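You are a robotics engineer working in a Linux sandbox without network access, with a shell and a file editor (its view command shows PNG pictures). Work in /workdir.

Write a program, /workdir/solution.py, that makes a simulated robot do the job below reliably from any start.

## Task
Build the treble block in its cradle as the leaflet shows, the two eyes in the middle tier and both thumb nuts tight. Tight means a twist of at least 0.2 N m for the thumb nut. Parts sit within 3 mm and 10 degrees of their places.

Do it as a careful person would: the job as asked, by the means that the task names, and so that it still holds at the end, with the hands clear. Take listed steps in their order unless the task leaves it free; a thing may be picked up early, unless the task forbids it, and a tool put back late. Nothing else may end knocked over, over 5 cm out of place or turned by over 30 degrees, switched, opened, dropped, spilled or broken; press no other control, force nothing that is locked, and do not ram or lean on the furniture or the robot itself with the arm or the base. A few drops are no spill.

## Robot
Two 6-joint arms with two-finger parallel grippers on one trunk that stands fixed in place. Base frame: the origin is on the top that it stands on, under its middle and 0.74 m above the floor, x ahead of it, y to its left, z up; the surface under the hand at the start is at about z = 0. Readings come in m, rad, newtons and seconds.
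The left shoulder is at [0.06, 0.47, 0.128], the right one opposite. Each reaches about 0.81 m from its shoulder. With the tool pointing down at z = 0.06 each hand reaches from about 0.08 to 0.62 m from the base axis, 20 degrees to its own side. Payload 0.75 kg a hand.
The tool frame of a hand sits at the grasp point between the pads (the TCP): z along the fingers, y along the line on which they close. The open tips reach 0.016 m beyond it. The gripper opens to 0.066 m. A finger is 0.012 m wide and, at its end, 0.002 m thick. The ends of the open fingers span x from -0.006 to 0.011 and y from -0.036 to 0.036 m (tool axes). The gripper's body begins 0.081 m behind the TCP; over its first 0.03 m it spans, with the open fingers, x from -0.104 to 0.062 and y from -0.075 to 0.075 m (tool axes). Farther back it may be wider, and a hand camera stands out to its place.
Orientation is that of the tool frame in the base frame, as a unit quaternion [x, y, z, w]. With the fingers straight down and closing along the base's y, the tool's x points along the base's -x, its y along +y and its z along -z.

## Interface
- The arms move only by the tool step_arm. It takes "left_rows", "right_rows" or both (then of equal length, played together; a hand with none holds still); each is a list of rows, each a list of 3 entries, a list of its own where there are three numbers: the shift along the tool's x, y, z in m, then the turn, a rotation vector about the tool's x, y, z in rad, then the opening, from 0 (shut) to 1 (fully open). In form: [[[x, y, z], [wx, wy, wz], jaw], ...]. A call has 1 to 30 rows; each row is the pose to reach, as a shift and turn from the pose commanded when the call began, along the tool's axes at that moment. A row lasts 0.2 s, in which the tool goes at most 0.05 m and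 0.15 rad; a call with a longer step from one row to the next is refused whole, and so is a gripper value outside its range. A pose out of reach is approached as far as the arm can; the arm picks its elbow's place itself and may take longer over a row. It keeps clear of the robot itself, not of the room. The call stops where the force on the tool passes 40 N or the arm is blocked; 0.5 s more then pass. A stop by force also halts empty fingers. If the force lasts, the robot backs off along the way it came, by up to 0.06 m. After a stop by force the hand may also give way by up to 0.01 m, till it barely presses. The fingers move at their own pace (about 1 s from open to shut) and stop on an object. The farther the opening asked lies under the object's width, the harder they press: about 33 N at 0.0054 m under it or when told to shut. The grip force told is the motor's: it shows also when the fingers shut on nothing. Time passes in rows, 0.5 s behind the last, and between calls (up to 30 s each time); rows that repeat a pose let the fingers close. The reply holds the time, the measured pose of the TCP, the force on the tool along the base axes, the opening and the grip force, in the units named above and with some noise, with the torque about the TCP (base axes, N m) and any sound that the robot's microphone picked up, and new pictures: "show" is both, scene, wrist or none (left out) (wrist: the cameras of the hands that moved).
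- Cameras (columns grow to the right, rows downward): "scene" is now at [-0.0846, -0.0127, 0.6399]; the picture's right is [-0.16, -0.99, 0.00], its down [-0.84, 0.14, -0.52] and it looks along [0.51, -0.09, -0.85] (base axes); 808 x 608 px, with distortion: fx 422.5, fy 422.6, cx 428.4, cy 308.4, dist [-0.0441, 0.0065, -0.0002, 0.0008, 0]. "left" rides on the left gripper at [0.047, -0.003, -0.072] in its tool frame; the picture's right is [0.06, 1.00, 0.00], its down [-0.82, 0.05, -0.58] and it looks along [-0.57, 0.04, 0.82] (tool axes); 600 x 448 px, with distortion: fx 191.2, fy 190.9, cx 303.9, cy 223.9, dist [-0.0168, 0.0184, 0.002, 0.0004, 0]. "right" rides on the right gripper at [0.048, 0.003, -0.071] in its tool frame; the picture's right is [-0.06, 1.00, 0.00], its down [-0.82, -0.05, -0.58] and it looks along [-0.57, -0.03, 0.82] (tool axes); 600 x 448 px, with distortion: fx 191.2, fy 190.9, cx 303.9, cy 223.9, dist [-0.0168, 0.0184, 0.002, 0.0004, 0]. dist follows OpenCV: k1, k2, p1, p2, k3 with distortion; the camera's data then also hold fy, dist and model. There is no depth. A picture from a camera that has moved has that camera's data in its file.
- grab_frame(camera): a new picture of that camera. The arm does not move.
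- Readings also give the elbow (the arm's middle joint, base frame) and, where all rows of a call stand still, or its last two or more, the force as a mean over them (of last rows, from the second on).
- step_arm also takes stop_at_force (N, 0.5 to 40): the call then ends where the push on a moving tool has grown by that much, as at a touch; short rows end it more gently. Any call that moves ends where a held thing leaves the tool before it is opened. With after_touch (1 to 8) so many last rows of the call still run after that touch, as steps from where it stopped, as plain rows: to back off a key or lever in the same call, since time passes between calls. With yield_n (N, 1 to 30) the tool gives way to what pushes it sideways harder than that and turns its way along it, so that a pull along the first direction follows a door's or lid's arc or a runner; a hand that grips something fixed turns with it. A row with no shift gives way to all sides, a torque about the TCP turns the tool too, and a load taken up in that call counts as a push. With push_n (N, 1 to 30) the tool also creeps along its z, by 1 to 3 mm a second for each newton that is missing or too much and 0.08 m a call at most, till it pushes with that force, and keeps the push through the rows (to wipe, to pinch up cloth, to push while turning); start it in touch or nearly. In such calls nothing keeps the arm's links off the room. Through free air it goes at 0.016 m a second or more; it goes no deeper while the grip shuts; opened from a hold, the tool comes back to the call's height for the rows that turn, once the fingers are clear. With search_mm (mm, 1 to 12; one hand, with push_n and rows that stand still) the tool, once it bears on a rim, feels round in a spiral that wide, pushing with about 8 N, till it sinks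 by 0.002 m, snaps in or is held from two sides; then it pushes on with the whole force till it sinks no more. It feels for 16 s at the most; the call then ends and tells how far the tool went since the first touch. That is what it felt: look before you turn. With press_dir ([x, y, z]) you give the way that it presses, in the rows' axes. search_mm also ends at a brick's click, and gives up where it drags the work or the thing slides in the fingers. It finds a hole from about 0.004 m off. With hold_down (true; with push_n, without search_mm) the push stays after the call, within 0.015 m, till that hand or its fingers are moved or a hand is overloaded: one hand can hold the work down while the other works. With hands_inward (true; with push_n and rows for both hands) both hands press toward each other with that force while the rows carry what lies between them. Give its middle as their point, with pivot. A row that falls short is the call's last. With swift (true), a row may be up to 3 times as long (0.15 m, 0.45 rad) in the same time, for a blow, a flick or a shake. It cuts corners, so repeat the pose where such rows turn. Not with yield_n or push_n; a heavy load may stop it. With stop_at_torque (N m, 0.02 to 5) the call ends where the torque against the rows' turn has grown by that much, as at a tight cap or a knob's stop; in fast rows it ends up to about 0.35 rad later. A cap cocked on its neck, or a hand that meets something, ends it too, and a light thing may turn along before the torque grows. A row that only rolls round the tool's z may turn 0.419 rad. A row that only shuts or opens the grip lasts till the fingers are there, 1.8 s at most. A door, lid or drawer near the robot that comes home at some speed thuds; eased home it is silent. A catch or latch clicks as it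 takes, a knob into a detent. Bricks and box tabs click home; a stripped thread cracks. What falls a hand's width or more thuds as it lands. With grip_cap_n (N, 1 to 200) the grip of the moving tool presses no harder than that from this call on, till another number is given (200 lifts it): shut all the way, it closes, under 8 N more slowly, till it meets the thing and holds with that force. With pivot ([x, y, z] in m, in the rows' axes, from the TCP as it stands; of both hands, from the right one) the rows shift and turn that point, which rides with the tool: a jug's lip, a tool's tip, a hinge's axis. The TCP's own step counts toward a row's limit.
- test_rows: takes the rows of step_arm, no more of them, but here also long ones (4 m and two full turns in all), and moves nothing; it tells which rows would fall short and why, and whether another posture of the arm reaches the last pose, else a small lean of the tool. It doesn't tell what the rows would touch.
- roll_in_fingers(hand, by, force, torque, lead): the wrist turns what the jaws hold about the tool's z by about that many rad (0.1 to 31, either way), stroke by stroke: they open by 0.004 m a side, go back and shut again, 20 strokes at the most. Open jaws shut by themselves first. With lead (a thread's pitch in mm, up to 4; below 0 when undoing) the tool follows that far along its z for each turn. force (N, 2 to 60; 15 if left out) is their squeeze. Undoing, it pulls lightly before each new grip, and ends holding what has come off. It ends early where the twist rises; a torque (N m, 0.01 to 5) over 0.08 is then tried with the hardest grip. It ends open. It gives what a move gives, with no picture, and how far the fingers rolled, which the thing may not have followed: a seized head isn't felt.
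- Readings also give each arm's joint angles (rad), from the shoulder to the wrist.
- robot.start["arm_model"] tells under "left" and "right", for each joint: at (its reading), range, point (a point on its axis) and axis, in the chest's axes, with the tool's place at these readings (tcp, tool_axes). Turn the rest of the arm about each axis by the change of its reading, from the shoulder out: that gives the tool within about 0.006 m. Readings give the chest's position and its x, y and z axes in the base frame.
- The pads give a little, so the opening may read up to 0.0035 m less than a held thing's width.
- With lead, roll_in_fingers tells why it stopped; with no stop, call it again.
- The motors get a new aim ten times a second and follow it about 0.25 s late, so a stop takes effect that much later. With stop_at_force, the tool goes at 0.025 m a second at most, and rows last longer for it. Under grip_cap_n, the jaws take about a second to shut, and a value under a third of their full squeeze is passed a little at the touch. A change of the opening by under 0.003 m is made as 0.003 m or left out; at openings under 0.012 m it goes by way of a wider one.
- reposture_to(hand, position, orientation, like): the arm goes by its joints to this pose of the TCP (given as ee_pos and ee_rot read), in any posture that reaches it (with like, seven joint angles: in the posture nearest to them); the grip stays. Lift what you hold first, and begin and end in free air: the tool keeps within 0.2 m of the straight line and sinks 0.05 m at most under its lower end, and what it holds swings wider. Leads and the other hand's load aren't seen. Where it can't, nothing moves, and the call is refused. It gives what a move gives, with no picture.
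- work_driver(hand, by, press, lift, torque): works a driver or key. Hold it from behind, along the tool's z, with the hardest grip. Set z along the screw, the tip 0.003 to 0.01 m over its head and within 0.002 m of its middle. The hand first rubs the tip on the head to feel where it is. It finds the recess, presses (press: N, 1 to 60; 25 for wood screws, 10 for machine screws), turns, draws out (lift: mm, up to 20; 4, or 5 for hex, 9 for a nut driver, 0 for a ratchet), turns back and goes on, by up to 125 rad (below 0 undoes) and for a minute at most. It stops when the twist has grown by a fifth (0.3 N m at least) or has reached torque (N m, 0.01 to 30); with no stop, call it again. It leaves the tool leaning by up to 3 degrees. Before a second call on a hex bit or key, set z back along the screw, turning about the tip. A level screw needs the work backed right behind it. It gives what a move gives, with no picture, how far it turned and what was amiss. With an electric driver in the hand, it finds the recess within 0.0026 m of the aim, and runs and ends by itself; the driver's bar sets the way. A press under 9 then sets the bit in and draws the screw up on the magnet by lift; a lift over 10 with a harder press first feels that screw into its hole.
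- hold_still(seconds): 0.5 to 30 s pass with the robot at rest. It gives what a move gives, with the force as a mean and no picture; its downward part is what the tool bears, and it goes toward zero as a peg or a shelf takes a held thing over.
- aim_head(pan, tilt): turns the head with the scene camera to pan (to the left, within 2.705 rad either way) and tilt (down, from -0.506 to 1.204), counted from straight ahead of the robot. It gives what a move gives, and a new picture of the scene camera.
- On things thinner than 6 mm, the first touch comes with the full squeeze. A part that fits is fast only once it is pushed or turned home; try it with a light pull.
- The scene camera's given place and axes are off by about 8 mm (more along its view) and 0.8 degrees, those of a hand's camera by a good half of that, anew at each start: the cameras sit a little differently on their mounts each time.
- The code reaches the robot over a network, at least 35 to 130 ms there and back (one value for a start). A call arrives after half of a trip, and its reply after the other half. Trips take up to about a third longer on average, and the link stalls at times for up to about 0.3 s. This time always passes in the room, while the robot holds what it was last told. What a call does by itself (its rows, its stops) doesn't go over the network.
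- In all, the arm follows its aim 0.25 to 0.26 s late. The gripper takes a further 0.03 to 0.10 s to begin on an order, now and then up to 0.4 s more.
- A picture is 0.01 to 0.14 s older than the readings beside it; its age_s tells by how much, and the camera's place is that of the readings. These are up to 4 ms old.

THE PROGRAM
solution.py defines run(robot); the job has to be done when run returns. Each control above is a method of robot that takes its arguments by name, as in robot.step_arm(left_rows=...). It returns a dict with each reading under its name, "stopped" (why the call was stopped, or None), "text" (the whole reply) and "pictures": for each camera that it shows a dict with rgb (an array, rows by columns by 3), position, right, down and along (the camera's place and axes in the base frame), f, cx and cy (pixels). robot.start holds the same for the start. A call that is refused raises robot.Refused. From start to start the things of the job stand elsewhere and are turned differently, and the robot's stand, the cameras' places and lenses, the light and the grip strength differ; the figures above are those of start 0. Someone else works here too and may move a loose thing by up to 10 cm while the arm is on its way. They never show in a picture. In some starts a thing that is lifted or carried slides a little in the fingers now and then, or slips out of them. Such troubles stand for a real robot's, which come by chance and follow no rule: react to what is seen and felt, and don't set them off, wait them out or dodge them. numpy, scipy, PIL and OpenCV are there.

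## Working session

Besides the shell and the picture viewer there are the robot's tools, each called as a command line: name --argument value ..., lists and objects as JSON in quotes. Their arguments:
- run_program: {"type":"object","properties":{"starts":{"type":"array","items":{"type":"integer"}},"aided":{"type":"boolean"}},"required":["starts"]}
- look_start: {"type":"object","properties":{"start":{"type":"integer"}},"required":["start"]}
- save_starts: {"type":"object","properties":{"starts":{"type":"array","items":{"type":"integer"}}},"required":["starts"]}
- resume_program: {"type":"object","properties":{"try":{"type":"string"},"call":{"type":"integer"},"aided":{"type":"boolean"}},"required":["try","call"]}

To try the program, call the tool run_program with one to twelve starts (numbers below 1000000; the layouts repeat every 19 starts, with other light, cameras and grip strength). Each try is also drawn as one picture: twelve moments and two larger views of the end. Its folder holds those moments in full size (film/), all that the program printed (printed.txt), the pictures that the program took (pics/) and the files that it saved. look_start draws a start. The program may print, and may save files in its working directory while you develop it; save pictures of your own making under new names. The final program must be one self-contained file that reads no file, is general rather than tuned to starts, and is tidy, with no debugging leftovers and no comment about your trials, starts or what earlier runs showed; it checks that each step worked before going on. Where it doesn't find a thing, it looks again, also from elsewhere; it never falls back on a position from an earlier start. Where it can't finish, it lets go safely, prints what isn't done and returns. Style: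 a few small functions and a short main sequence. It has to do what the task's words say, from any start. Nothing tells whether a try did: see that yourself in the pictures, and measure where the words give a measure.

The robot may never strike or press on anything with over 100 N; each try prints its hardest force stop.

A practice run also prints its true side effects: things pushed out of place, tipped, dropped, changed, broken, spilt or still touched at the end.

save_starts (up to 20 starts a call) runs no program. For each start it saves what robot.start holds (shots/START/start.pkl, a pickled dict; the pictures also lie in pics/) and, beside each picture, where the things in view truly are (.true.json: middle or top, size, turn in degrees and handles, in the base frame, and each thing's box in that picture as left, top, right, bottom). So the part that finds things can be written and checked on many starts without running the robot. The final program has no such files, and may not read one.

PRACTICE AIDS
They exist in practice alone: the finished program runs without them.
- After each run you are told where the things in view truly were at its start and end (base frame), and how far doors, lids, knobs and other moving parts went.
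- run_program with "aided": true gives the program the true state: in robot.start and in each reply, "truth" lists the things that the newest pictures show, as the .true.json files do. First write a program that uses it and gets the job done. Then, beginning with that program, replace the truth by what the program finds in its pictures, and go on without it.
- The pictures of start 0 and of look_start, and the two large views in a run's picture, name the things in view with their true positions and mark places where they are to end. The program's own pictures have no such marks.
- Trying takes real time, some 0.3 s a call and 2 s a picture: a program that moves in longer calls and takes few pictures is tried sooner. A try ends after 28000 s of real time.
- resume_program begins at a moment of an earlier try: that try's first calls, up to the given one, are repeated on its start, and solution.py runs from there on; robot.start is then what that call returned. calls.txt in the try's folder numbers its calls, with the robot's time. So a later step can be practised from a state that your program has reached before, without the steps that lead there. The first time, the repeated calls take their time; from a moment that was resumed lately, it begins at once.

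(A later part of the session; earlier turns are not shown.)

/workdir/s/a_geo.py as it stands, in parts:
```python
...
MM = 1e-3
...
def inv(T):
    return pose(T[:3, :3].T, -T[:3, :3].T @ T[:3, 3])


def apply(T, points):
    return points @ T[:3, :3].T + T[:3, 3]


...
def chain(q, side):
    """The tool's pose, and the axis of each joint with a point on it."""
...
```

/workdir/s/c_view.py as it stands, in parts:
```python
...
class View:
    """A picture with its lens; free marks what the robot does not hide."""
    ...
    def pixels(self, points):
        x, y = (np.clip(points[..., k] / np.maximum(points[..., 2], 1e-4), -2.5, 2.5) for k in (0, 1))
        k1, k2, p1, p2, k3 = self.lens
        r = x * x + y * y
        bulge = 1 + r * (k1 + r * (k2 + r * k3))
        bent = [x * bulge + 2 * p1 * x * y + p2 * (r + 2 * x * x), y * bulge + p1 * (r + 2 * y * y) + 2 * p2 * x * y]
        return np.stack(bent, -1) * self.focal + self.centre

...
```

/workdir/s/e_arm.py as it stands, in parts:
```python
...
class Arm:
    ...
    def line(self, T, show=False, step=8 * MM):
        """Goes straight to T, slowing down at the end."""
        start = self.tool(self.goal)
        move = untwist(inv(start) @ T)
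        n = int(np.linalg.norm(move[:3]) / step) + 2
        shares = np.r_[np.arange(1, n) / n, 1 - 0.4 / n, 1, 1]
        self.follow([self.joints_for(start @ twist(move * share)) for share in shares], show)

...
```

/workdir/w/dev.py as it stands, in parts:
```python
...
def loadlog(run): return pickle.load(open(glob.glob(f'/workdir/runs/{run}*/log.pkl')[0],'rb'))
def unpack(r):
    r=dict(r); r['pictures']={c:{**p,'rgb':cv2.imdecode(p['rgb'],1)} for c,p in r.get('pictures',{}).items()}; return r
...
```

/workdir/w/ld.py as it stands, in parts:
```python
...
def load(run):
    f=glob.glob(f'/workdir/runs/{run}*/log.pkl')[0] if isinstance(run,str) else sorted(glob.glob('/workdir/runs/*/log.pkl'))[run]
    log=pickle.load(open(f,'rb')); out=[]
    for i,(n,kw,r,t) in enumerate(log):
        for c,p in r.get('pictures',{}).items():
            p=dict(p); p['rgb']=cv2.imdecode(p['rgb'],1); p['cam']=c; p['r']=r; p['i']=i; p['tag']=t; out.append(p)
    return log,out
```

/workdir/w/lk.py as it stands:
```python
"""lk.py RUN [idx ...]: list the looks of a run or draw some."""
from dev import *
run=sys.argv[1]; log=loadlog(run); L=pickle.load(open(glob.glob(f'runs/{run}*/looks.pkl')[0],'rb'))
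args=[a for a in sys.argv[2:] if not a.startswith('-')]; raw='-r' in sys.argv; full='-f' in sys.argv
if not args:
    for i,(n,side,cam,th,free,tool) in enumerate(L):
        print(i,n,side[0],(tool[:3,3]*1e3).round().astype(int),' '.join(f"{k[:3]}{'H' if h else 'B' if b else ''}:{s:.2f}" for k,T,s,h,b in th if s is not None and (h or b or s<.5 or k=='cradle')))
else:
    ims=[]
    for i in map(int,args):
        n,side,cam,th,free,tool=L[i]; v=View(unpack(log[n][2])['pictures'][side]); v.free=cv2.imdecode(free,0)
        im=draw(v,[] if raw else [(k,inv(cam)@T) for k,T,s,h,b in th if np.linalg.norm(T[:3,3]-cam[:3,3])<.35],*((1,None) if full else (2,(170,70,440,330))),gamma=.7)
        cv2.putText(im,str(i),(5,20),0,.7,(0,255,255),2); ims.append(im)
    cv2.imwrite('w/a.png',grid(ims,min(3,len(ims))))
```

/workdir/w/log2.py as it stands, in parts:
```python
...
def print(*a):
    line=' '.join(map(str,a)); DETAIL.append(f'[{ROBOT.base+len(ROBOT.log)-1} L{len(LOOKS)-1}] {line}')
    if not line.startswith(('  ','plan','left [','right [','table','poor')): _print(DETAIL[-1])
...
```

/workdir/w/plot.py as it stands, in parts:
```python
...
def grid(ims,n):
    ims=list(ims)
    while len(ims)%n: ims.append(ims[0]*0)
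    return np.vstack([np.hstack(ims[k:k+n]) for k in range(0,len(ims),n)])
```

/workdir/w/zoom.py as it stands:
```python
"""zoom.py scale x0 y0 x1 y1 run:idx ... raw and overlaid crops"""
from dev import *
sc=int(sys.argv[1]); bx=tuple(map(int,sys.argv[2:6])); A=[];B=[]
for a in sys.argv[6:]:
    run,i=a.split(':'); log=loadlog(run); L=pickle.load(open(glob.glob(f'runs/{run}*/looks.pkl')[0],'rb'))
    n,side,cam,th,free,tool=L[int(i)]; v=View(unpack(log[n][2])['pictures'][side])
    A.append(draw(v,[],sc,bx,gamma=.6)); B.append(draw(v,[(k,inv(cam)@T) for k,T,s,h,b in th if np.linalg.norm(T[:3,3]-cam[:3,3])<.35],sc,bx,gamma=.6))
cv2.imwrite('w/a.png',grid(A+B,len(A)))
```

```bash
cd /workdir; python3 - <<'P'
import json,glob
seen={}
for f in glob.glob('shots/*/pics/*.true.json'):
    t=json.load(open(f)); t=t if isinstance(t,list) else t['things']
    for x in t: seen.setdefault(x['name'],x)
for k,v in seen.items(): print(k,{a:b for a,b in v.items() if a not in('box','name')})
P
cat w/plot.py; python3 w/lk.py 018 | head -70; cat runs/019_start4/detail.txt | tail -60
```

```text
bolted cheek {'centre': [0.55, 0.389, 0.054], 'size': [0.126, 0.058, 0.109], 'yaw': -78.0, 'tilt': 0, 'foot_top_z': [0.0, 0.109]}
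wooden spacer {'centre': [0.151, -0.149, 0.009], 'size': [0.028, 0.053, 0.017], 'yaw': 14.0, 'tilt': 0, 'foot_top_z': [0.0, 0.017]}
sheave bush {'centre': [0.383, -0.305, 0.008], 'size': [0.02, 0.02, 0.016], 'yaw': 72.0, 'tilt': 0, 'foot_top_z': [0.0, 0.016]}
block sheave {'centre': [0.294, -0.322, 0.008], 'size': [0.052, 0.052, 0.016], 'yaw': 13.0, 'tilt': 0, 'foot_top_z': [0.0, 0.016]}
block partition {'centre': [0.509, 0.075, 0.005], 'size': [0.126, 0.058, 0.01], 'yaw': -152.0, 'tilt': 0, 'foot_top_z': [0.0, 0.01]}
large eye spacer {'centre': [0.459, 0.197, 0.009], 'size': [0.067, 0.053, 0.017], 'yaw': 10.0, 'tilt': 0, 'foot_top_z': [0.0, 0.017]}
small eye spacer {'centre': [0.236, 0.094, 0.009], 'size': [0.053, 0.053, 0.017], 'yaw': -155.0, 'tilt': 0, 'foot_top_z': [0.0, 0.017]}
strapped cheek {'centre': [0.331, 0.17, 0.007], 'size': [0.126, 0.058, 0.014], 'yaw': -79.0, 'tilt': 0, 'foot_top_z': [0.0, 0.014]}
import numpy as np,cv2
COL=[(200,0,0),(0,0,220),(0,150,0),(0,140,220),(180,0,180),(150,150,0),(0,0,0)]
def panel(series,title='',w=600,h=260,dots=False):
    im=np.full((h,w,3),255,np.uint8)
    X=np.concatenate([np.asarray(s[0],float) for s in series]);Y=np.concatenate([np.asarray(s[1],float) for s in series])
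    x0,x1,y0,y1=np.nanmin(X),np.nanmax(X),np.nanmin(Y),np.nanmax(Y); x1+=1e-9;y1+=1e-9
    f=lambda x,y:np.c_[45+(np.asarray(x)-x0)/(x1-x0)*(w-55),h-20-(np.asarray(y)-y0)/(y1-y0)*(h-40)]
    for y in np.linspace(y0,y1,5):
        p=f([x0,x1],[y,y]).astype(int); cv2.line(im,tuple(p[0]),tuple(p[1]),(220,220,220)); cv2.putText(im,'%.3g'%y,(0,p[0,1]+4),0,.38,(0,0,0))
    for x in np.linspace(x0,x1,5): cv2.putText(im,'%.3g'%x,(int(f([x],[y0])[0,0])-15,h-4),0,.38,(0,0,0))
    for k,s in enumerate(series):
        p=f(s[0],s[1]); p=p[np.isfinite(p).all(1)].astype(np.int32)
        if not dots: cv2.polylines(im,[p],False,COL[k%7],1,cv2.LINE_AA)
        for a in p: cv2.circle(im,tuple(a),2 if dots else 1,COL[k%7],-1)
    cv2.putText(im,title,(50,13),0,.45,(0,0,0)); return im
def grid(ims,n):
    ims=list(ims)
    while len(ims)%n: ims.append(ims[0]*0)
    return np.vstack([np.hstack(ims[k:k+n]) for k in range(0,len(ims),n)])
0 36 l [457 200 129] cra:0.97
1 37 l [457 201  88] cra:0.98 she:0.34
2 39 l [456 201 115] cra:0.98 she:0.49 bolH:0.88
3 40 l [286  87 134] cra:0.98 bolH:0.92
4 41 l [344  73 107] cra:0.94 bolH:0.95
5 42 l [344  73 108] cra:0.88 bolH:0.94
6 43 l [344  73 109] cra:0.91 bolH:0.95
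7 44 l [344  72 109] cra:0.96 bolH:0.93
8 48 l [343  72 131] par:0.40 cra:0.96 bolB:0.97
9 51 l [364 473  59] lar:0.32
10 52 l [365 473  18] 
11 54 l [364 473  48] wooH:0.95
12 56 l [282 120 171] wooH:0.81 cra:0.96 bolB:0.87
13 57 l [341 114 144] wooH:0.84 cra:0.94 bolB:0.91
14 58 l [342 114 143] wooH:0.82 cra:0.93 bolB:0.88
15 59 l [342 115 143] wooH:0.83 cra:0.96 bolB:0.84
16 60 l [342 114 128] wooH:0.79 cra:0.93 bolB:0.83
17 68 l [342 113 164] wooB:0.70 cra:0.95 bolB:0.81
18 70 l [228 -20  58] cra:0.94 bolB:0.88
19 71 l [227 -19  18] cra:0.95 bolB:0.83
20 73 l [227 -20  48] wooH:0.96 cra:0.94 bolB:0.85
21 74 l [284  56 172] wooH:0.88 cra:0.95 bolB:0.84
22 75 l [341  36 144] wooH:0.90 cra:0.96 bolB:0.84
23 76 l [341  36 128] wooH:0.89 cra:0.96 bolB:0.87
24 84 l [340  35 164] wooB:0.75 cra:0.97 bolB:0.73
25 87 l [113  87  56] 
26 88 l [114  86  18] 
27 90 l [113  85  47] busH:0.71
28 92 l [282  85 158] cra:0.96 bolB:0.86 busH:0.83
29 93 l [340  70 127] cra:0.99 bolB:0.80 busH:0.81
30 94 l [341  71 128] cra:0.98 bolB:0.82 busH:0.73
31 102 l [340  71 154] cra:0.99 bolB:0.81 busB:0.87
32 105 l [305 232  58] cra:0.97 bolB:0.87
33 106 l [306 231  18] cra:0.95 bolB:0.86
34 108 l [307 232  47] cra:0.96 sheH:0.68 bolB:0.91
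35 109 l [285  85 159] cra:0.87 sheH:0.71 bolB:0.86
36 110 l [342  71 131] cra:0.98 sheH:0.69 bolB:0.80
37 111 l [343  72 130] cra:0.97 sheH:0.71 bolB:0.81
38 116 l [342  71  61] cra:0.97 she:0.00 sheH:0.62 bolB:0.87
39 120 l [343  72 153] cra:0.98 sheB:0.87 bolB:0.82
40 122 l [200 122  58] cra:0.97 bolB:0.89
41 123 l [200 122  18] cra:0.91 bolB:1.00
42 125 l [200 121  47] parH:0.90 cra:0.98
43 126 l [281  86 170] parH:0.86 cra:0.97 bolB:0.93
44 127 l [340  72 141] parH:0.88 cra:0.85 bolB:0.71
45 128 l [340  71 141] parH:0.89 cra:0.95 bolB:0.78
46 129 l [340  71 142] parH:0.87 cra:0.90 bolB:0.80
47 130 l [340  72 128] parH:0.86 cra:0.90 bolB:0.83
48 137 l [340  71 162] parB:0.89 cra:0.98 bolB:0.84
[7 L-1] add nut [ 0.476 -0.247] 1.41
[7 L-1] table [ 0.002 -0.588  0.772  0.677] [ 0.558 -0.116  0.558  0.313] []
[33 L-1] left [ 2.8  8.1  0.3 -9.8 11.  15.9] [ 0.  -0.3 -0.2 -0.7 -3.4  0. ] [ 4.  -2.   1.  -1.3 -4.1 -4.5] [ 0.2  0.3 -0.2  1.   0.4  0.3] [ 1.   6.2  1.1 -8.2  7.2  6. ]
[33 L-1] right [ 12.6   1.3 -11.9 -48.6  29.   -2.2] [ 0.  -0.6 -0.1  2.1 -3.2  0. ] [ 0.8 -4.4  0.1 -2.6  9.9  0.4] [-0.1  0.   0.1  0.3 -0.8 -0.4] [ 1.   4.1  5.4 -1.7 -1.3 -1. ]
[33 L-1]   STEP 0 bolted cheek
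[33 L-1] plan bolted cheek 0.5 left direct w 12 lean -5 drop 0 take 0.2 put 0.2 [0.46 0.2 ]
[36 L0]   pick [-0.1 -0.9  0.3] share 0.86
[37 L1]   pick [0.7 0.1 0.7] share 0.85
[38 L1]   width 11.3 of 12.0 28.6
[39 L2]   in hand [-0.1 -0.3  0.6 -0.7  2.8 -1.7]
[41 L4]   line [ 1.1  0.7 -2.8  8.4 -6.1  1.2]
[42 L5]   line [ 0.8  0.1 -1.3 -0.2 -6.9  4.5]
[43 L6]   line [ 1.4 -0.5 -1.8  0.4 -4.9 -3.3]
[44 L7]   line [ 0.1 -0.8 -0.1 -0.6 -1.4 -3.7]
[45 L7]   lower 0 [-0.5 -0.5  0.4 -4.4  2.7  5.4] [ 3.3 -2.8  6.9]
[47 L8]   put [-0.4 -0.3  0.3  2.   0.9  4. ] share 0.92
[47 L8]   STEP 1 wooden spacer
[47 L8] plan wooden spacer 0.8 left direct w 53 lean 5 drop 0 take 0.4 put 0.2 [ 0.23 -0.01]
[49 L9]   pick [ 0.2 -1.   3. ] share 0.63
[50 L10]   pick [-0.  -0.5  2. ] share 0.58
[51 L11]   pick [0.  0.1 0.7] share 0.60
[52 L11]   width 51.8 of 53.4 29.1
[53 L12]   in hand [ 0.5 -0.  -0.1 -0.2  3.1  9.6]
[55 L14]   line [-0.3  0.2 -0.2  1.  -0.7  0.3]
[56 L14]   lower 87 [-0.8  0.5 -0.2 -3.   4.6  2.6] [ 2.4 -3.2  6.1]
[56 L15]   rim [-0.6  0.8 -0.1 -4.3  4.7  2.8]
[57 L15]   lower 77 [ -0.4   0.4   2.9 -10.1   5.7   2.6] [ 3.8 -1.8 10.7]
[58 L15]   lower 60 [ -1.7   0.   10.5 -12.1  14.4  -2.9] [ 1.2 -1.5 18.5]
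[60 L16] slid? wooden spacer 0.81 0.15 [ -0.2  -0.2  -3.3   2.7 119.5  -6.8]
[60 L17]   line [   1.7    0.5    5.7   -2.  -126.    12.8]
[61 L18]   line [ 0.1  0.4 -0.1 -2.9 -0.4  4.7]
[62 L18]   lower 87 [-0.5 -0.6  0.2 -2.6  0.6  4.6] [ 3.  -3.2  7.7]
[62 L19]   rim [-0.4 -0.5  0.3 -3.4 -0.5  5.6]
[63 L19]   lower 77 [-0.1 -0.4  3.  -3.4  2.7  7.5] [ 0.9 -1.6 10.3]
[64 L19]   lower 60 [ -0.7  -0.9  10.5 -10.7  15.8   2.8] [ 2.5 -2.  18.8]
[66 L20] slid? wooden spacer 0.86 0.15 [ -0.5  -0.2  -3.2 -17.8 121.6  -7.4]
[66 L21]   line [   1.5   -0.5    2.9  -18.  -121.8   14.9]
[67 L22]   line [-0.2 -0.2  1.1 -1.4 -0.5  2.2]
[68 L22]   lower 87 [-0.1  0.1  0.7  0.6 -1.3  2.6] [ 2.4 -2.7  6.9]
[68 L23]   rim [-0.1  0.3  0.8 -0.4 -0.8  4.3]
[69 L23]   lower 77 [ 0.3  0.5  2.9 -3.8  2.1  3.8] [ 3.7 -1.7  9.2]
[70 L23]   lower 60 [ -1.8  -0.7   6.5 -11.2  13.1  -6.6] [ 2.4  0.  13. ]
[72 L24] slid? wooden spacer 0.88 0.00 [ 0.3 -0.2 -0.3  1.4 -0.4 -0.1]
```

```bash
cd /workdir; python3 w/zoom.py 6 255 150 355 240 018:10 018:11 018:19 019_start4:11
```

```text
(no output)
```

View /workdir/w/a.png

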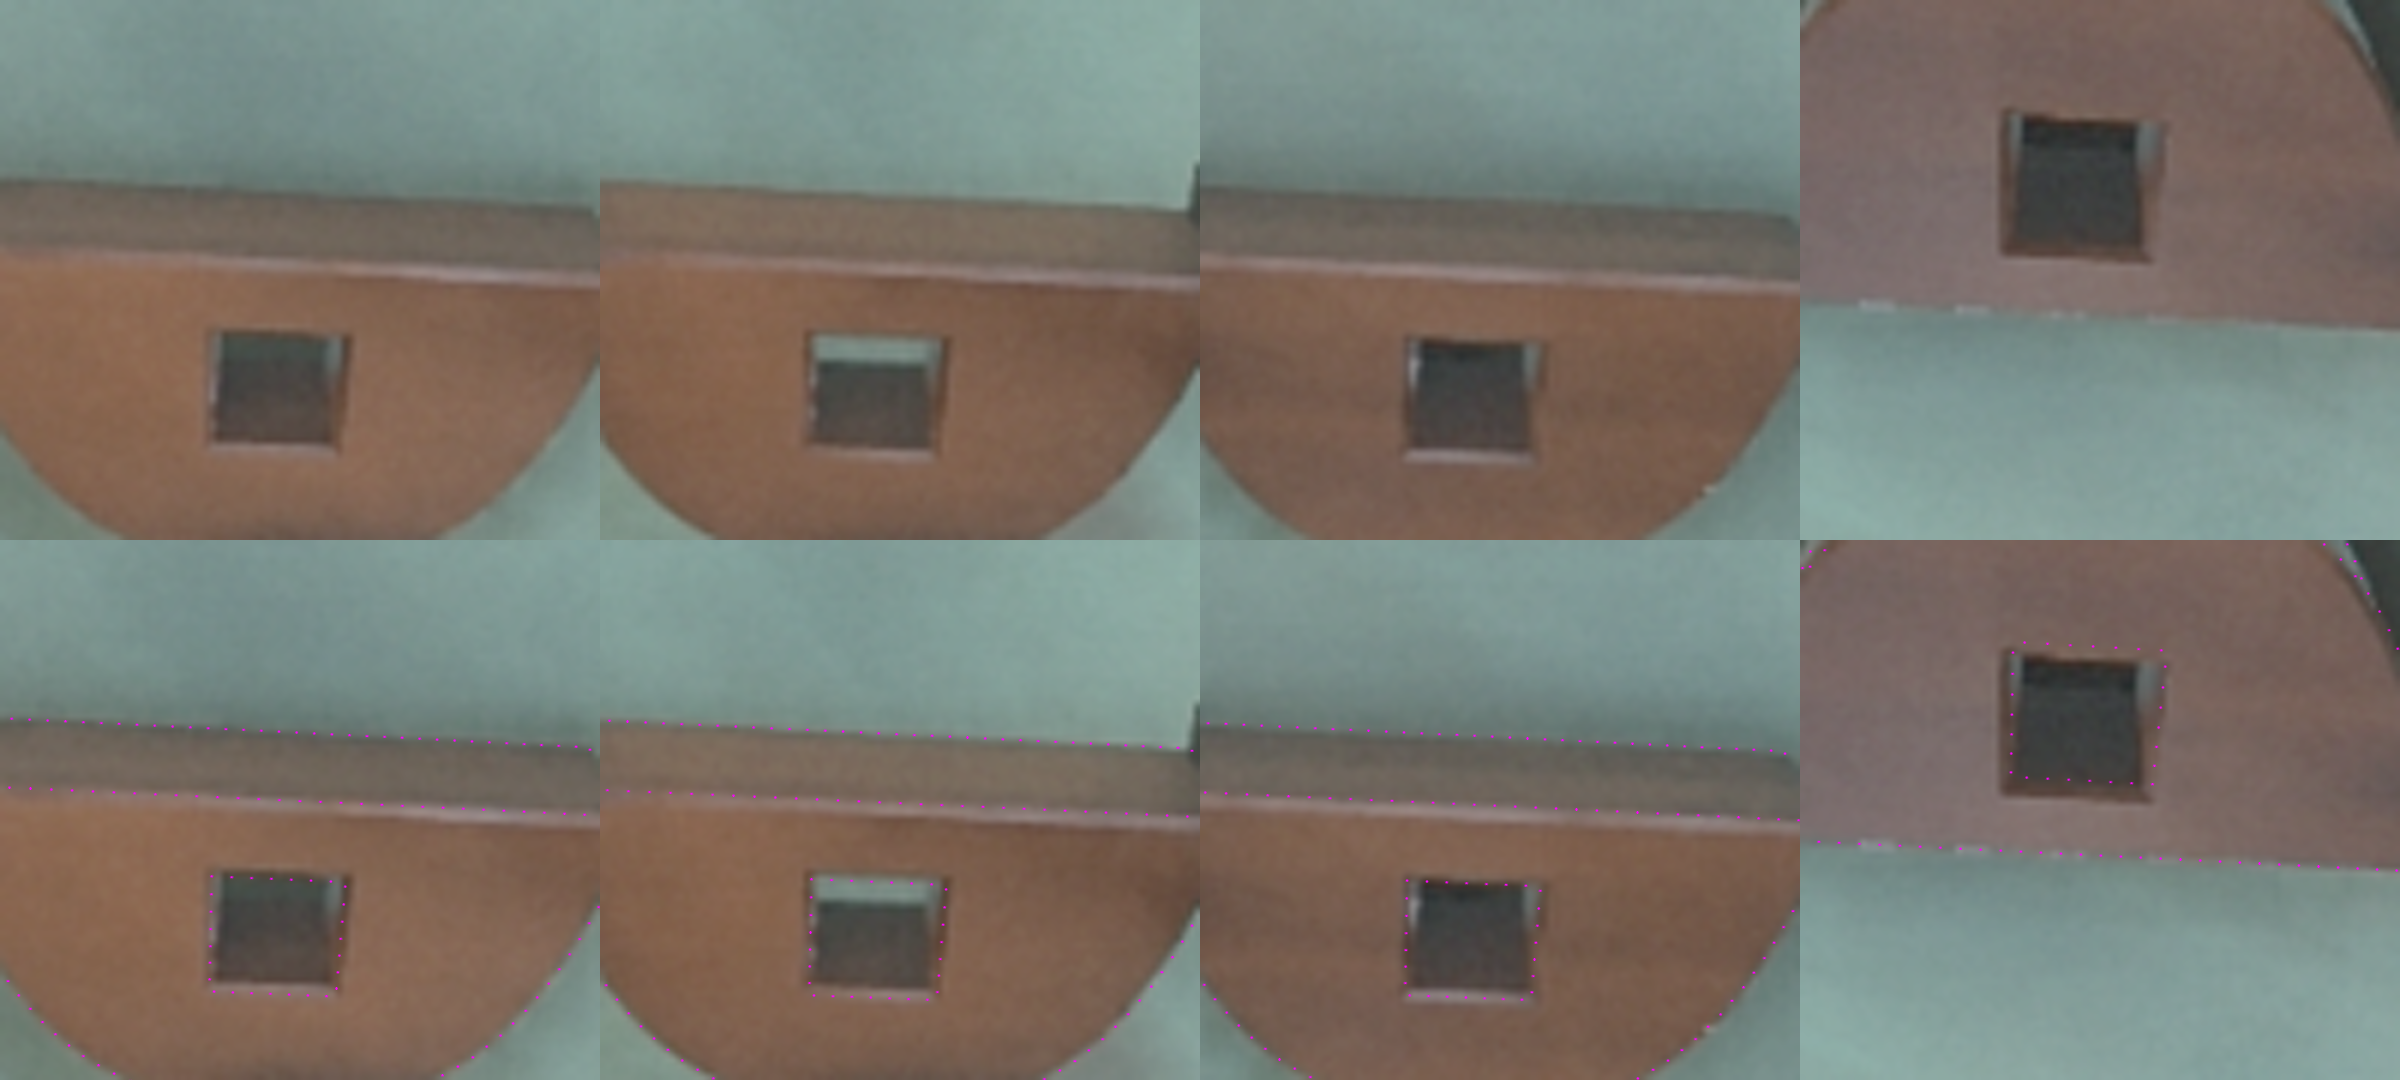

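```bash
cd /workdir; cat > w/rect.py <<'P'
"""rect.py kind z x0 x1 y0 y1 res run:idx ...  rectified views in the part's frame"""
from dev import *
kind=sys.argv[1]; z,x0,x1,y0,y1,res=map(float,sys.argv[2:8]); ims=[]
for a in sys.argv[8:]:
    run,i=a.split(':'); log=loadlog(run); L=pickle.load(open(glob.glob(f'runs/{run}*/looks.pkl')[0],'rb'))
    n,side,cam,th,free,tool=L[int(i)]; v=View(unpack(log[n][2])['pictures'][side])
    T=min((T for k,T,s,h,b in th if k==kind),key=lambda T:np.linalg.norm(T[:3,3]-tool[:3,3]))
    X,Y=np.meshgrid(np.arange(x0,x1,res),np.arange(y1,y0,-res))
    uv=v.pixels(apply(inv(cam)@T,np.dstack([X,Y,X*0+z])*MM)).astype(np.float32)
    im=cv2.remap(v.rgb[...,::-1].copy(),uv,None,cv2.INTER_CUBIC); im=(np.clip(im/np.percentile(im,99),0,1)**.8*255).astype(np.uint8)
    for x in np.arange(np.ceil(x0),x1): 
        p=int((x-x0)/res); cv2.line(im,(p,0),(p,12 if x%5==0 else 5),(0,255,255)); 
        if x%5==0:
            cv2.putText(im,'%d'%x,(p-8,26),0,.4,(0,255,255))
            for y in np.arange(np.ceil(y0/5)*5,y1,5): cv2.drawMarker(im,(p,int((y1-y)/res)),(0,255,255),0,7)
    e=inv(T)@cam; cv2.putText(im,a+' eye '+str((e[:3,3]*1e3).round().astype(int)),(5,im.shape[0]-8),0,.5,(0,255,255)); ims.append(im)
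cv2.imwrite('w/a.png',grid(ims,min(len(ims),max(1,2000//ims[0].shape[1]))))
P
python3 w/rect.py "wooden spacer" 17 -16 21 -10 10 .06 018:10 018:11 018:20 019_start4:11 019_start4:12 019_start4:14; python3 w/lk.py 019_start12 | head -40
```

```text
0 35 l [417 310 127] cra:0.95
1 36 l [416 311  87] cra:0.96
2 38 l [417 309 114] cra:0.92 bolH:0.98
3 40 l [238  54 134] cra:0.99 bolH:0.95
4 41 l [292  28 106] cra:0.99 bolH:0.94
5 44 l [293  28 132] cra:0.93 bolB:0.90
6 46 l [159  45  60] cra:1.00 bolB:0.91
7 47 l [157  45  19] cra:1.00
8 48 l [160  46  19] cra:1.00
9 50 l [159  45  48] wooH:0.72 cra:0.96 bolB:1.00
10 51 l [235  82 173] wooH:0.80 cra:0.91 bolB:0.92
11 52 l [291  64 143] wooH:0.79 cra:0.90 bolB:0.93
12 53 l [291  65 142] wooH:0.76 cra:0.89 bolB:0.89
13 54 l [292  64 144] wooH:0.76 cra:0.88 bolB:0.92
14 55 l [291  63 129] wooH:0.80 cra:0.90 bolB:0.93
15 59 l [291  65 142] wooH:0.28 cra:0.86 bolB:0.85
16 59 l [291  65 142] wooH:0.69 cra:0.88 bolB:0.91
17 60 l [292  64 141] wooH:0.65 cra:0.87 bolB:0.92
18 61 l [292  65 142] wooH:0.62 cra:0.83 bolB:0.92
19 62 l [293  64 127] wooH:0.66 cra:0.88 bolB:0.93
20 66 l [292  65 139] wooH:0.35 cra:0.81 bolB:0.85
21 66 l [292  65 139] wooH:0.88 cra:0.88 bolB:0.92
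22 67 l [292  62 139] wooH:0.93 cra:0.81 bolB:0.93
23 68 l [291  63 139] wooH:0.94 cra:0.82 bolB:0.95
24 69 l [292  64 139] wooH:0.97 cra:0.86 bolB:0.93
25 70 l [292  64 126] wooH:0.93 cra:0.84 bolB:0.90
26 77 l [292  65 139] wooH:0.72 cra:0.84 bolB:0.90
27 77 l [292  65 139] wooH:0.96 cra:0.81 bolB:0.93
28 78 l [292  63 139] wooH:0.98 cra:0.82 bolB:0.96
29 79 l [291  64 125] wooH:0.94 cra:0.83 bolB:0.94
```

View /workdir/w/a.png

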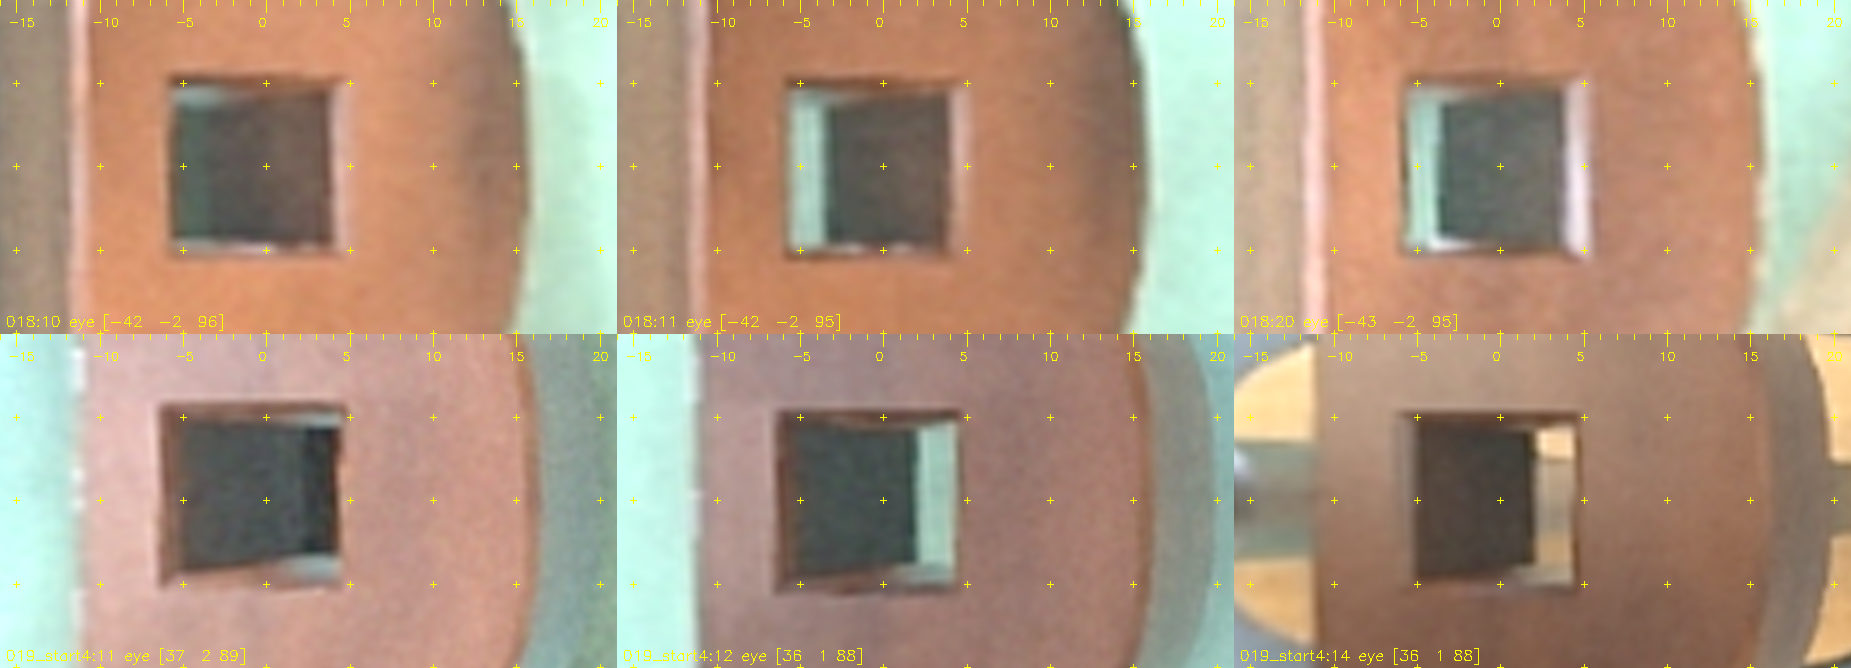

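```bash
cd /workdir; tail -50 runs/019_start12/detail.txt; grep lower runs/018_start4/detail.txt; ls runs/019_start12 runs/019_start12/film
```

```text
[33 L-1]   STEP 0 bolted cheek
[33 L-1] plan bolted cheek 0.5 left direct w 12 lean -5 drop 0 take 0.2 put 0.3 [0.41 0.31]
[35 L0]   pick [-0.  -0.2 -0.9] share 0.93
[36 L1]   pick [-0.8  1.  -0.4] share 0.91
[37 L1]   width 11.2 of 12.0 33.3
[38 L2]   in hand [-0.3 -0.7  1.  -0.  -2.6 -0.3]
[41 L4]   line [ 0.5  0.  -2.5 -0.4 -3.2 -0.1]
[42 L4]   lower 0 [-0.5 -0.7  0.2 -3.9  2.9 -0.8] [  8.7 -16.3  14.3]
[44 L5]   put [-0.4 -0.3  0.1  2.8  0.3 -0.2] share 0.90
[44 L5]   STEP 1 wooden spacer
[44 L5] plan wooden spacer 0.7 left direct w 53 lean 5 drop 0 take 0.2 put 0.2 [0.16 0.06]
[46 L6]   pick [ 0.2 -1.1  1.5] share 0.79
[47 L7]   pick [-1.5 -1.8  0.6] share 0.75
[48 L8]   pick [ 1.2 -0.1  0.6] share 0.77
[49 L8]   width 51.7 of 53.4 32.9
[50 L9]   in hand [-0.  -0.3  0.1  3.9 -2.7  4.1]
[52 L11]   line [ 0.   1.1 -0.1 -4.8  4.6 -0. ]
[53 L12]   line [ 1.1  0.3 -1.2  1.2 -1.9  4.9]
[54 L13]   line [ 0.3 -0.4  0.9  2.  -4.1  0.8]
[55 L13]   lower 87 [-0.7  0.2  0.2 -1.4 -0.2  0.5] [ 1.3 -1.1  5.6]
[55 L14]   rim [-0.8  0.4  0.3 -2.5  0.5  1.3]
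[56 L14]   lower 77 [-0.7  0.   3.2 -8.6 -0.2 -1.5] [ 3.1 -2.2 11.1]
[57 L14]   lower 60 [ -1.   -0.4  11.  -12.6  17.   -8.4] [ 1.9 -2.6 19.9]
[59 L15] slid? wooden spacer 0.80 0.28 [-1.  -0.5 -1.7 12.2 83.9 -1.8]
[59 L16]   line [  1.1   1.1   2.3   9.  -85.1   2.3]
[60 L17]   line [-1.   0.1  0.2 -0.5 -2.1 -2.7]
[61 L18]   line [ 0.6  0.3  0.8  0.4 -1.7 -1.2]
[62 L18]   lower 87 [-0.6 -0.5  0.1 -0.5  0.7  1.9] [ 0.8 -1.8  5.9]
[62 L19]   rim [-0.5 -0.5  0.1 -1.3 -1.6  1.5]
[63 L19]   lower 77 [-0.6  0.3  3.1 -1.   0.4  3.3] [0.  1.5 9.1]
[64 L19]   lower 60 [-1.5  0.1 11.9 -7.5 11.3  0.7] [ 1.1  0.3 22. ]
[66 L20] slid? wooden spacer 0.66 0.35 [  0.    0.5  -2.8 -17.1 131.3 -12.1]
[66 L21]   line [   2.7   -0.2    2.5  -14.2 -139.7   25.2]
[67 L22]   line [-1.2 -1.   1.  -5.  -3.8 -3. ]
[68 L23]   line [-0.8  0.4  0.3  2.2 -5.2  1.4]
[69 L24]   line [ 0.4 -0.8  0.2 -3.2  0.1 -0.3]
[70 L24]   lower 87 [-0.  -1.2  1.7 -6.1  1.3  1.8] [ 1.8 -0.6  6.9]
[70 L25]   rim [-0.2 -1.1  1.7 -6.   1.2  1.7]
[71 L25]   lower 77 [ 0.8 -0.3  2.2 -6.6  1.7  4.4] [ 1.7 -1.4  5.8]
[72 L25]   lower 59 [ 0.2  0.1  1.  -3.2  1.1 -4.2] [ 1.2 -2.2  6.2]
[73 L25]   lower 40 [ 0.1 -0.1  1.3 -1.3  0.6  1.6] [ 1.7 -0.7  5.4]
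[74 L25]   lower 20 [ 0.1 -0.5  1.7 -2.7 -0.4  3.2] [ 1.7 -2.2  7.2]
[75 L25]   lower 0 [-0.3 -1.5 11.1 -5.2  8.7  7.1] [ 0.7  4.4 24.7]
[77 L26] slid? wooden spacer 0.93 0.72 [ 0.2  0.  -0.2 -3.9 -7.4 -9.4]
[77 L27]   line [ 1.3 -0.   0.3 -1.7  8.7 12.4]
[78 L28]   line [-0.1 -0.4  1.   0.5  2.1  5.6]
[79 L28]   lower 87 [0.2 0.6 0.5 3.9 1.5 0. ] [ 1.  -0.4  6.7]
[79 L29]   rim [0.2 0.6 0.5 2.9 1.5 0.3]
[80 L29]   lower 77 [-0.3 -0.4  3.6 -0.4  4.2  0.5] [ 1.7 -1.1 13.5]
[81 L29]   lower 60 [  0.2  -1.2  13.3 -10.4  13.2  -6.5] [-0.2  5.4 21.1]
runs/019_start12:
calls.txt
detail.txt
film
film.png
log.pkl
looks.pkl
pics
printed.txt
solution.py
states.pkl

runs/019_start12/film:
00_0s.png
01_23s.png
02_45s.png
03_71s.png
04_89s.png
05_111s.png
06_124s.png
07_157s.png
08_197s.png
09_244s.png
10_291s.png
11_334s.pnggrep: runs/018_start4/detail.txt: No such file or directory
```

```bash
cd /workdir; sed -n 70,80p runs/019_start12/calls.txt | cut -c1-200; grep -E "lower|plan" runs/018_start4/printed.txt; python3 - <<'P'
import sys; sys.path.insert(0,'w')
from dev import *
log=loadlog('019_start12')
for n in range(70,78):
    r=log[n][2]; print(n,r['t'],r['left_ee_pos'],r['left_ee_rot'],r['left_contact_force'],r['left_wrist_torque'],r['left_gripper_width'],[ (t['name'],t['centre'],t['tilt']) for t in r.get('truth',[]) or [] if t['centre'][2]>.02])
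P
```

```text
70 303.8 s step_arm
71 305.8 s step_arm
72 308.0 s step_arm
73 310.1 s step_arm
74 312.4 s step_arm
75 314.6 s step_arm
76 318.8 s step_arm
77 321.9 s step_arm
78 325.4 s step_arm
79 327.6 s step_arm
80 329.6 s step_arm
plan bolted cheek 0.5 left direct w 12 lean -5 drop 0 take 0.2 put 0.2 [0.46 0.2 ]
  lower 0 [ 0.5  0.8  0.5  2.3 -2.  -1.1] [-2.6  5.9  3. ]
  lower 0 [ 0.5  0.7  0.4  2.3 -1.9 -3. ] [-2.5  4.2  4. ]
plan wooden spacer 0.8 left direct w 53 lean -5 drop 0 take 0.3 put 0.6 [0.37 0.48]
  lower 87 [-0.2 -0.1 -0.4  2.2 -2.1  0. ] [ 2.  -3.5  6.2]
  lower 77 [0.2 0.3 0.5 2.2 0.3 4.6] [ 1.2 -3.   5.7]
  lower 62 [ 0.1 -0.2  0.4  2.3  0.2  9. ] [ 2.7 -2.7  6. ]
  lower 46 [ 0.2 -0.6  0.5  1.   2.3 11.2] [ 2.8 -3.7  5.6]
  lower 31 [ 0.5 -0.5  0.7  1.6  0.5  9.8] [ 1.9 -2.3  6.5]
  lower 15 [ 0.6 -0.7  0.   0.1  1.1 12. ] [ 2.2 -2.6  5.7]
  lower 0 [ 0.8 -0.6  1.2 -0.4  2.7 12.9] [-0.3 -0.6  9.6]
plan wooden spacer 0.8 left direct w 53 lean -5 drop 0 take 0.4 put 0.4 [ 0.23 -0.02]
  lower 87 [ 0.3 -0.1 -0.5  2.   1.4 -2.2] [ 3.6 -4.7  6.6]
  lower 77 [ 0.5 -0.4 -0.3  2.4  0.3 -1. ] [ 4.4 -4.7  6.5]
  lower 61 [ 0.2 -1.1 -1.3  0.6  1.5 -3.8] [ 2.9 -6.3  6.7]
  lower 46 [ 0.5 -1.  -0.7  1.4  1.7 -4.4] [ 2.5 -4.6  6. ]
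  lower 31 [ 0.3 -1.2 -1.2  1.3 -0.4 -3.1] [ 4.4 -7.5  6.1]
  lower 15 [ 0.2 -1.  -1.2 -0.3  1.8 -2.3] [ 4.4 -6.   5.7]
  lower 0 [ 0.7 -0.9  0.8  1.8 -0.2  0.3] [ 2.9 -4.6  9.2]
plan bush 2.3 left direct w 19 lean -15 drop 3 take 0.2 put 1.9 [0.11 0.09]
  lower 77 [-0.3 -0.4 -0.2 -0.4  0.3 -3.4] [ 4.3 -6.8  6.6]
  lower 62 [ 0.3 -0.2  1.5 -3.2 -1.5 -0.4] [ 2.2 -0.6  4.5]
  lower 47 [ 0.1 -0.2 -0.2 -1.9 -0.3 -2.4] [ 5.1 -7.3  5.1]
  lower 33 [-0.  -0.2  1.1 -3.5 -2.1 -0.6] [ 5.  -5.4  6.3]
  lower 18 [ 0.3 -0.4  1.4 -0.7 -1.3 -1.8] [ 3.3 -4.6  6.2]
  lower 3 [ 0.3 -0.5  1.2 -2.3 -1.2 -0.3] [ 3.1 -4.8  5.7]
plan sheave 0.5 left direct w 52 lean -5 drop 0 take 0.2 put 0.3 [0.3  0.23]
  lower 74 [ 0.1 -0.2 -2.1  2.6  0.2 -0.7] [ 5.4 -5.1  4.4]
  lower 60 [ 0.3 -0.2  0.4 -0.5 -2.  -0.2] [ 2.1 -3.7  5.9]
  lower 46 [ 0.3 -0.7  0.6 -0.4 -3.3 -1.7] [ 3.4 -3.7  6.3]
  lower 33 [-0.  -0.8  0.4  1.5 -3.2 -3.7] [ 3.  -2.7  5.2]
  lower 19 [ 0.1 -0.5 -0.2  0.9 -2.7 -2.8] [ 3.5 -4.5  6.5]
  lower 9 [ 0.1 -0.2 -0.3  0.2 -2.8 -4.6] [ 3.4 -4.2  4.2]
  lower 0 [ 0.1 -0.4  0.7  0.4 -1.9 -4.7] [ 1.1 -2.5  4.6]
plan partition 0.5 left direct w 58 lean -5 drop 0 take 0.2 put 0.3 [0.2  0.13]
  lower 70 [-0.1  0.3  0.2 -1.6  0.1 -2.1] [ 3.8 -4.2  6. ]
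  lower 60 [-0.   0.4  0.2 -4.1 -0.3 -2. ] [ 2.6 -3.6  6.4]
  lower 45 [ 0.1  0.2  0.2 -4.2  1.  -1.6] [ 2.7 -4.3  7.3]
  lower 30 [ 0.4  0.5  0.2 -2.6 -1.4  0.3] [ 0.8 -1.2  4.2]
  lower 15 [ 0.1  0.   0.3 -2.   1.4 -0.1] [ 3.2 -4.6  5.5]
  lower 0 [-0.1  0.   0.6 -2.3 -0.4 -0.1] [ 2.9 -3.   6. ]
70 303.8 [0.2925, 0.0669, 0.1226] [0.707, 0.692, -0.107, 0.103] [1.8, -0.6, 6.9] [0.42, 0.2, -0.07] 0.0517 [('bolted cheek', [0.29, 0.03, 0.066], 0), ('wooden spacer', [0.291, 0.078, 0.121], 1)]
71 305.8 [0.2915, 0.0679, 0.1132] [0.706, 0.692, -0.107, 0.103] [1.7, -1.4, 5.8] [0.45, 0.2, -0.08] 0.0517 [('bolted cheek', [0.29, 0.03, 0.066], 0), ('wooden spacer', [0.29, 0.079, 0.111], 1)]
72 308.0 [0.2907, 0.0673, 0.0946] [0.709, 0.689, -0.109, 0.101] [1.2, -2.2, 6.2] [0.37, 0.17, -0.11] 0.0517 [('bolted cheek', [0.29, 0.029, 0.066], 0), ('wooden spacer', [0.29, 0.078, 0.092], 1)]
73 310.1 [0.2907, 0.0672, 0.0753] [0.708, 0.69, -0.108, 0.101] [1.7, -0.7, 5.4] [0.41, 0.19, -0.12] 0.0517 [('bolted cheek', [0.29, 0.029, 0.066], 0), ('wooden spacer', [0.29, 0.078, 0.073], 1)]
74 312.4 [0.2908, 0.067, 0.0558] [0.708, 0.691, -0.109, 0.101] [1.7, -2.2, 7.2] [0.44, 0.19, -0.13] 0.0517 [('bolted cheek', [0.29, 0.029, 0.066], 0), ('wooden spacer', [0.291, 0.078, 0.053], 1)]
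75 314.6 [0.2914, 0.0667, 0.0458] [0.707, 0.691, -0.111, 0.105] [0.7, 4.4, 24.7] [1.38, 0.51, -0.14] 0.0517 [('bolted cheek', [0.29, 0.029, 0.066], 0), ('wooden spacer', [0.291, 0.078, 0.043], 0)]
76 318.8 [0.2918, 0.0672, 0.1421] [0.703, 0.695, -0.11, 0.101] [1.1, 0.6, -8.5] [-0.4, -0.19, 0.07] 0.0517 [('bolted cheek', [0.29, 0.029, 0.066], 0), ('wooden spacer', [0.29, 0.078, 0.14], 1)]
77 321.9 [0.2918, 0.0674, 0.1353] [0.706, 0.692, -0.108, 0.101] [1.1, -1.7, 5.7] [0.42, 0.2, -0.06] 0.0517 [('bolted cheek', [0.29, 0.029, 0.066], 0), ('wooden spacer', [0.291, 0.079, 0.133], 1)]
```

```bash
cd /workdir; python3 - <<'P'
import sys; sys.path.insert(0,'w')
from dev import *
log=loadlog('019_start12')
for n in list(range(54,59))+list(range(62,66))+[74,75]+list(range(79,83)):
    r=log[n][2]; print(n,r['t'],r['left_ee_pos'],r['left_ee_rot'],r['left_contact_force'],r['left_wrist_torque'],r['left_gripper_width'],[ (t['centre'],t['tilt']) for t in r.get('truth',[]) or [] if t['centre'][2]>.02 and 'sp' in t['name']])
L=pickle.load(open('runs/019_start12/looks.pkl','rb'))
for i in (9,14,25,27):
    n,side,cam,th,free,tool=L[i]
    T=[t[1] for t in th if t[3]][0]; C=[t[1] for t in th if t[0]=='bolted cheek'][0]
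    G=inv(T)@tool; print(i,(G[:3,3]*1e3).round(1),G[:3,2].round(3))
    print('  stud in tool at 10.5:',(apply(inv(G),np.array([0,0,109-12-10.5])*MM)*1e3).round(1))
P
cat runs/019_start12/printed.txt | tail
```

```text
54 259.0 [0.2939, 0.0675, 0.1425] [0.704, 0.71, -0.017, 0.021] [2.5, -2.4, 5.1] [0.37, 0.23, -0.07] 0.0517 [([0.291, 0.078, 0.134], 1)]
55 261.2 [0.2929, 0.0665, 0.128] [0.705, 0.709, -0.017, 0.024] [1.3, -1.1, 5.6] [0.36, 0.31, 0.05] 0.0517 [([0.29, 0.077, 0.119], 0)]
56 263.1 [0.2931, 0.0668, 0.1209] [0.705, 0.709, -0.015, 0.025] [3.1, -2.2, 11.1] [0.46, 0.31, 0.08] 0.0517 [([0.29, 0.077, 0.114], 6)]
57 265.3 [0.2933, 0.0665, 0.1118] [0.708, 0.706, -0.021, 0.032] [1.9, -2.6, 19.9] [0.44, 0.25, -0.03] 0.0517 [([0.291, 0.078, 0.108], 7)]
58 267.9 [0.2931, 0.0664, 0.1484] [0.703, 0.71, -0.019, 0.024] [0.5, 0.3, -8.8] [-0.45, -0.12, 0.02] 0.0517 [([0.29, 0.078, 0.145], 8)]
62 280.7 [0.2937, 0.0669, 0.1248] [0.705, 0.705, -0.049, 0.06] [0.8, -1.8, 5.9] [0.41, 0.14, -0.08] 0.0517 [([0.291, 0.078, 0.12], 3)]
63 282.8 [0.293, 0.0668, 0.1178] [0.703, 0.707, -0.05, 0.06] [0.0, 1.5, 9.1] [0.45, 0.37, 0.01] 0.0517 [([0.29, 0.078, 0.114], 4)]
64 284.9 [0.293, 0.0662, 0.1099] [0.705, 0.705, -0.052, 0.067] [1.1, 0.3, 22.0] [0.49, 0.31, -0.05] 0.0517 [([0.291, 0.078, 0.109], 9)]
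65 287.5 [0.2918, 0.0668, 0.1459] [0.704, 0.706, -0.052, 0.062] [0.2, -1.7, -9.0] [-0.43, -0.15, 0.03] 0.0517 [([0.289, 0.078, 0.145], 9)]
74 312.4 [0.2908, 0.067, 0.0558] [0.708, 0.691, -0.109, 0.101] [1.7, -2.2, 7.2] [0.44, 0.19, -0.13] 0.0517 [([0.291, 0.078, 0.053], 1)]
75 314.6 [0.2914, 0.0667, 0.0458] [0.707, 0.691, -0.111, 0.105] [0.7, 4.4, 24.7] [1.38, 0.51, -0.14] 0.0517 [([0.291, 0.078, 0.043], 0)]
79 327.6 [0.291, 0.0663, 0.1216] [0.711, 0.688, -0.109, 0.096] [1.0, -0.4, 6.7] [0.43, 0.19, -0.1] 0.0517 [([0.29, 0.078, 0.119], 1)]
80 329.6 [0.2919, 0.0658, 0.1148] [0.711, 0.688, -0.109, 0.097] [1.7, -1.1, 13.5] [0.55, 0.17, -0.07] 0.0517 [([0.291, 0.077, 0.114], 7)]
81 331.7 [0.2924, 0.0663, 0.108] [0.714, 0.684, -0.11, 0.104] [-0.2, 5.4, 21.1] [0.48, 0.33, -0.32] 0.0517 [([0.291, 0.078, 0.109], 8)]
82 334.3 [0.2924, 0.066, 0.1408] [0.709, 0.691, -0.107, 0.098] [1.5, -0.8, -8.2] [-0.38, -0.18, 0.07] 0.0517 [([0.29, 0.077, 0.142], 9)]
9 [-11.5   0.4  18.1] [-0.09  -0.004 -0.996]
  stud in tool at 10.5: [  5.4   0.6 -69.2]
14 [-11.8   0.2  17.4] [-0.086  0.003 -0.996]
  stud in tool at 10.5: [  5.8  -0.1 -69.8]
25 [-12.2   0.4  12.9] [-0.318  0.015 -0.948]
  stud in tool at 10.5: [-11.9  -0.4 -73.6]
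27 [-12.7   0.3  12.8] [-0.311  0.02  -0.95 ]
  stud in tool at 10.5: [-10.8  -0.6 -74. ]
    return _fit(world,*step)
  File "solution.py", line 1352, in fit_part
    (screw_on if kind == "nut" and to is seat else put)(world, give, to.turned(give.yaw - take.yaw))
    ~~~~~~~~~~~~~~~~~~~~~~~~~~~~~~~~~~~~~~~~~~~~~~~~~~~^^^^^^^^^^^^^^^^^^^^^^^^^^^^^^^^^^^^^^^^^^^^^
  File "solution.py", line 1317, in put
    thread_on(world, arm, seat, way.drop)
    ~~~~~~~~~^^^^^^^^^^^^^^^^^^^^^^^^^^^^
  File "solution.py", line 1304, in thread_on
    raise Trouble(f"the {arm.load.kind} catches on its way down")
<run_path>.Trouble: the wooden spacer catches on its way down
```

```bash
cd /workdir; python3 - <<'P'
import sys; sys.path.insert(0,'w')
from dev import *
log=loadlog('019_start12')
for n in (55,57,72,73,74,75,76):
    r=log[n][2]; q=np.delete(r['left_joint angles'],2)*np.array([-1, 1, 1, -1, 1, -1]); T,ax,at=chain(q,'left')
    F=np.array(r['left_contact_force']); M=np.array(r['left_wrist_torque'])
    tau=(ax*(M+np.cross(T[:3,3]-at,F))).sum(1)
    print(n,q,tau, r['text'][-200:].replace('\n','|') if n==75 else '')
print(log[75][1])
P
```

```text
55 [-1.038  0.36   1.415 -0.021  1.314  0.531] [ 0.318 -2.141 -1.655 -0.008  0.087 -0.064] 
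57 [-1.037  0.361  1.47  -0.024  1.241  0.546] [ 0.13  -8.811 -6.425 -0.016 -0.408  0.019] 
72 [-0.974  0.276  1.688 -0.218  0.949  0.733] [-0.135 -2.552 -2.369 -0.169 -0.333  0.05 ] 
73 [-0.974  0.302  1.719 -0.229  0.894  0.745] [ 0.403 -2.134 -1.758  0.076 -0.1    0.053] 
74 [-0.974  0.332  1.745 -0.239  0.84   0.761] [ 0.046 -3.063 -2.687 -0.103 -0.363  0.062] 
75 [-0.974  0.346  1.765 -0.253  0.799  0.777] [ 1.157 -9.745 -4.998  0.099  0.846 -0.037] nts allow a turn about the tool's z of: [2.269, -3.84]|chest position: [0.0002, -0.0, 0.1282]|chest axes: [[1.0, 0.0, 0.0002], [0.0, 1.0, 0.0001], [-0.0002, -0.0001, 1.0]]|head pan, tilt: [0.002, 1.0]
76 [-0.972  0.227  1.593 -0.201  1.087  0.682] [ 0.652  3.505  2.403  0.422 -0.107 -0.006] 
{'left_rows': [[[0.0009778436176582778, -2.067848607734124e-05, 0.003131352854712291], [0.00015963466447931705, -7.32950898532505e-05, 0.00016762630598292727], 0.0], [[0.0019507127951148909, -3.9525894869441025e-05, 0.00625873302272166], [0.0003172078323983847, -0.00015464137406551336, 0.00033676395900044244], 0.0], [[0.002923050139274068, -5.839938861829097e-05, 0.009385896378033248], [0.00047565102843661055, -0.00023723223994679633, 0.0005042170226085268], 0.0], [[0.003894855110409226, -7.729211234891453e-05, 0.012512849549977972], [0.0006349466248687198, -0.00032105670656309537, 0.0006699743966898555], 0.0], [[0.00486612727229515, -9.619716906117404e-05, 0.01563959928435603], [0.000795076647816226, -0.0004061036594169765, 0.0008340250774184951], 0.0], [[0.005448634679421631, -0.0001075432392742548, 0.01751555432476138], [0.0008915475802401215, -0.0004577139530674685, 0.0009316317409306575], 0.0], [[0.005836866295538999, -0.00011510762333932778, 0.018766152443278207], [0.0009560227791924561, -0.0004923618568531659, 0.0009963581846071233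], 0.0], [[0.005836866295538999, -0.00011510762333932778, 0.018766152443278207], [0.0009560227791924561, -0.0004923618568531659, 0.0009963581846071233], 0.0]], 'show': 'none'}
```

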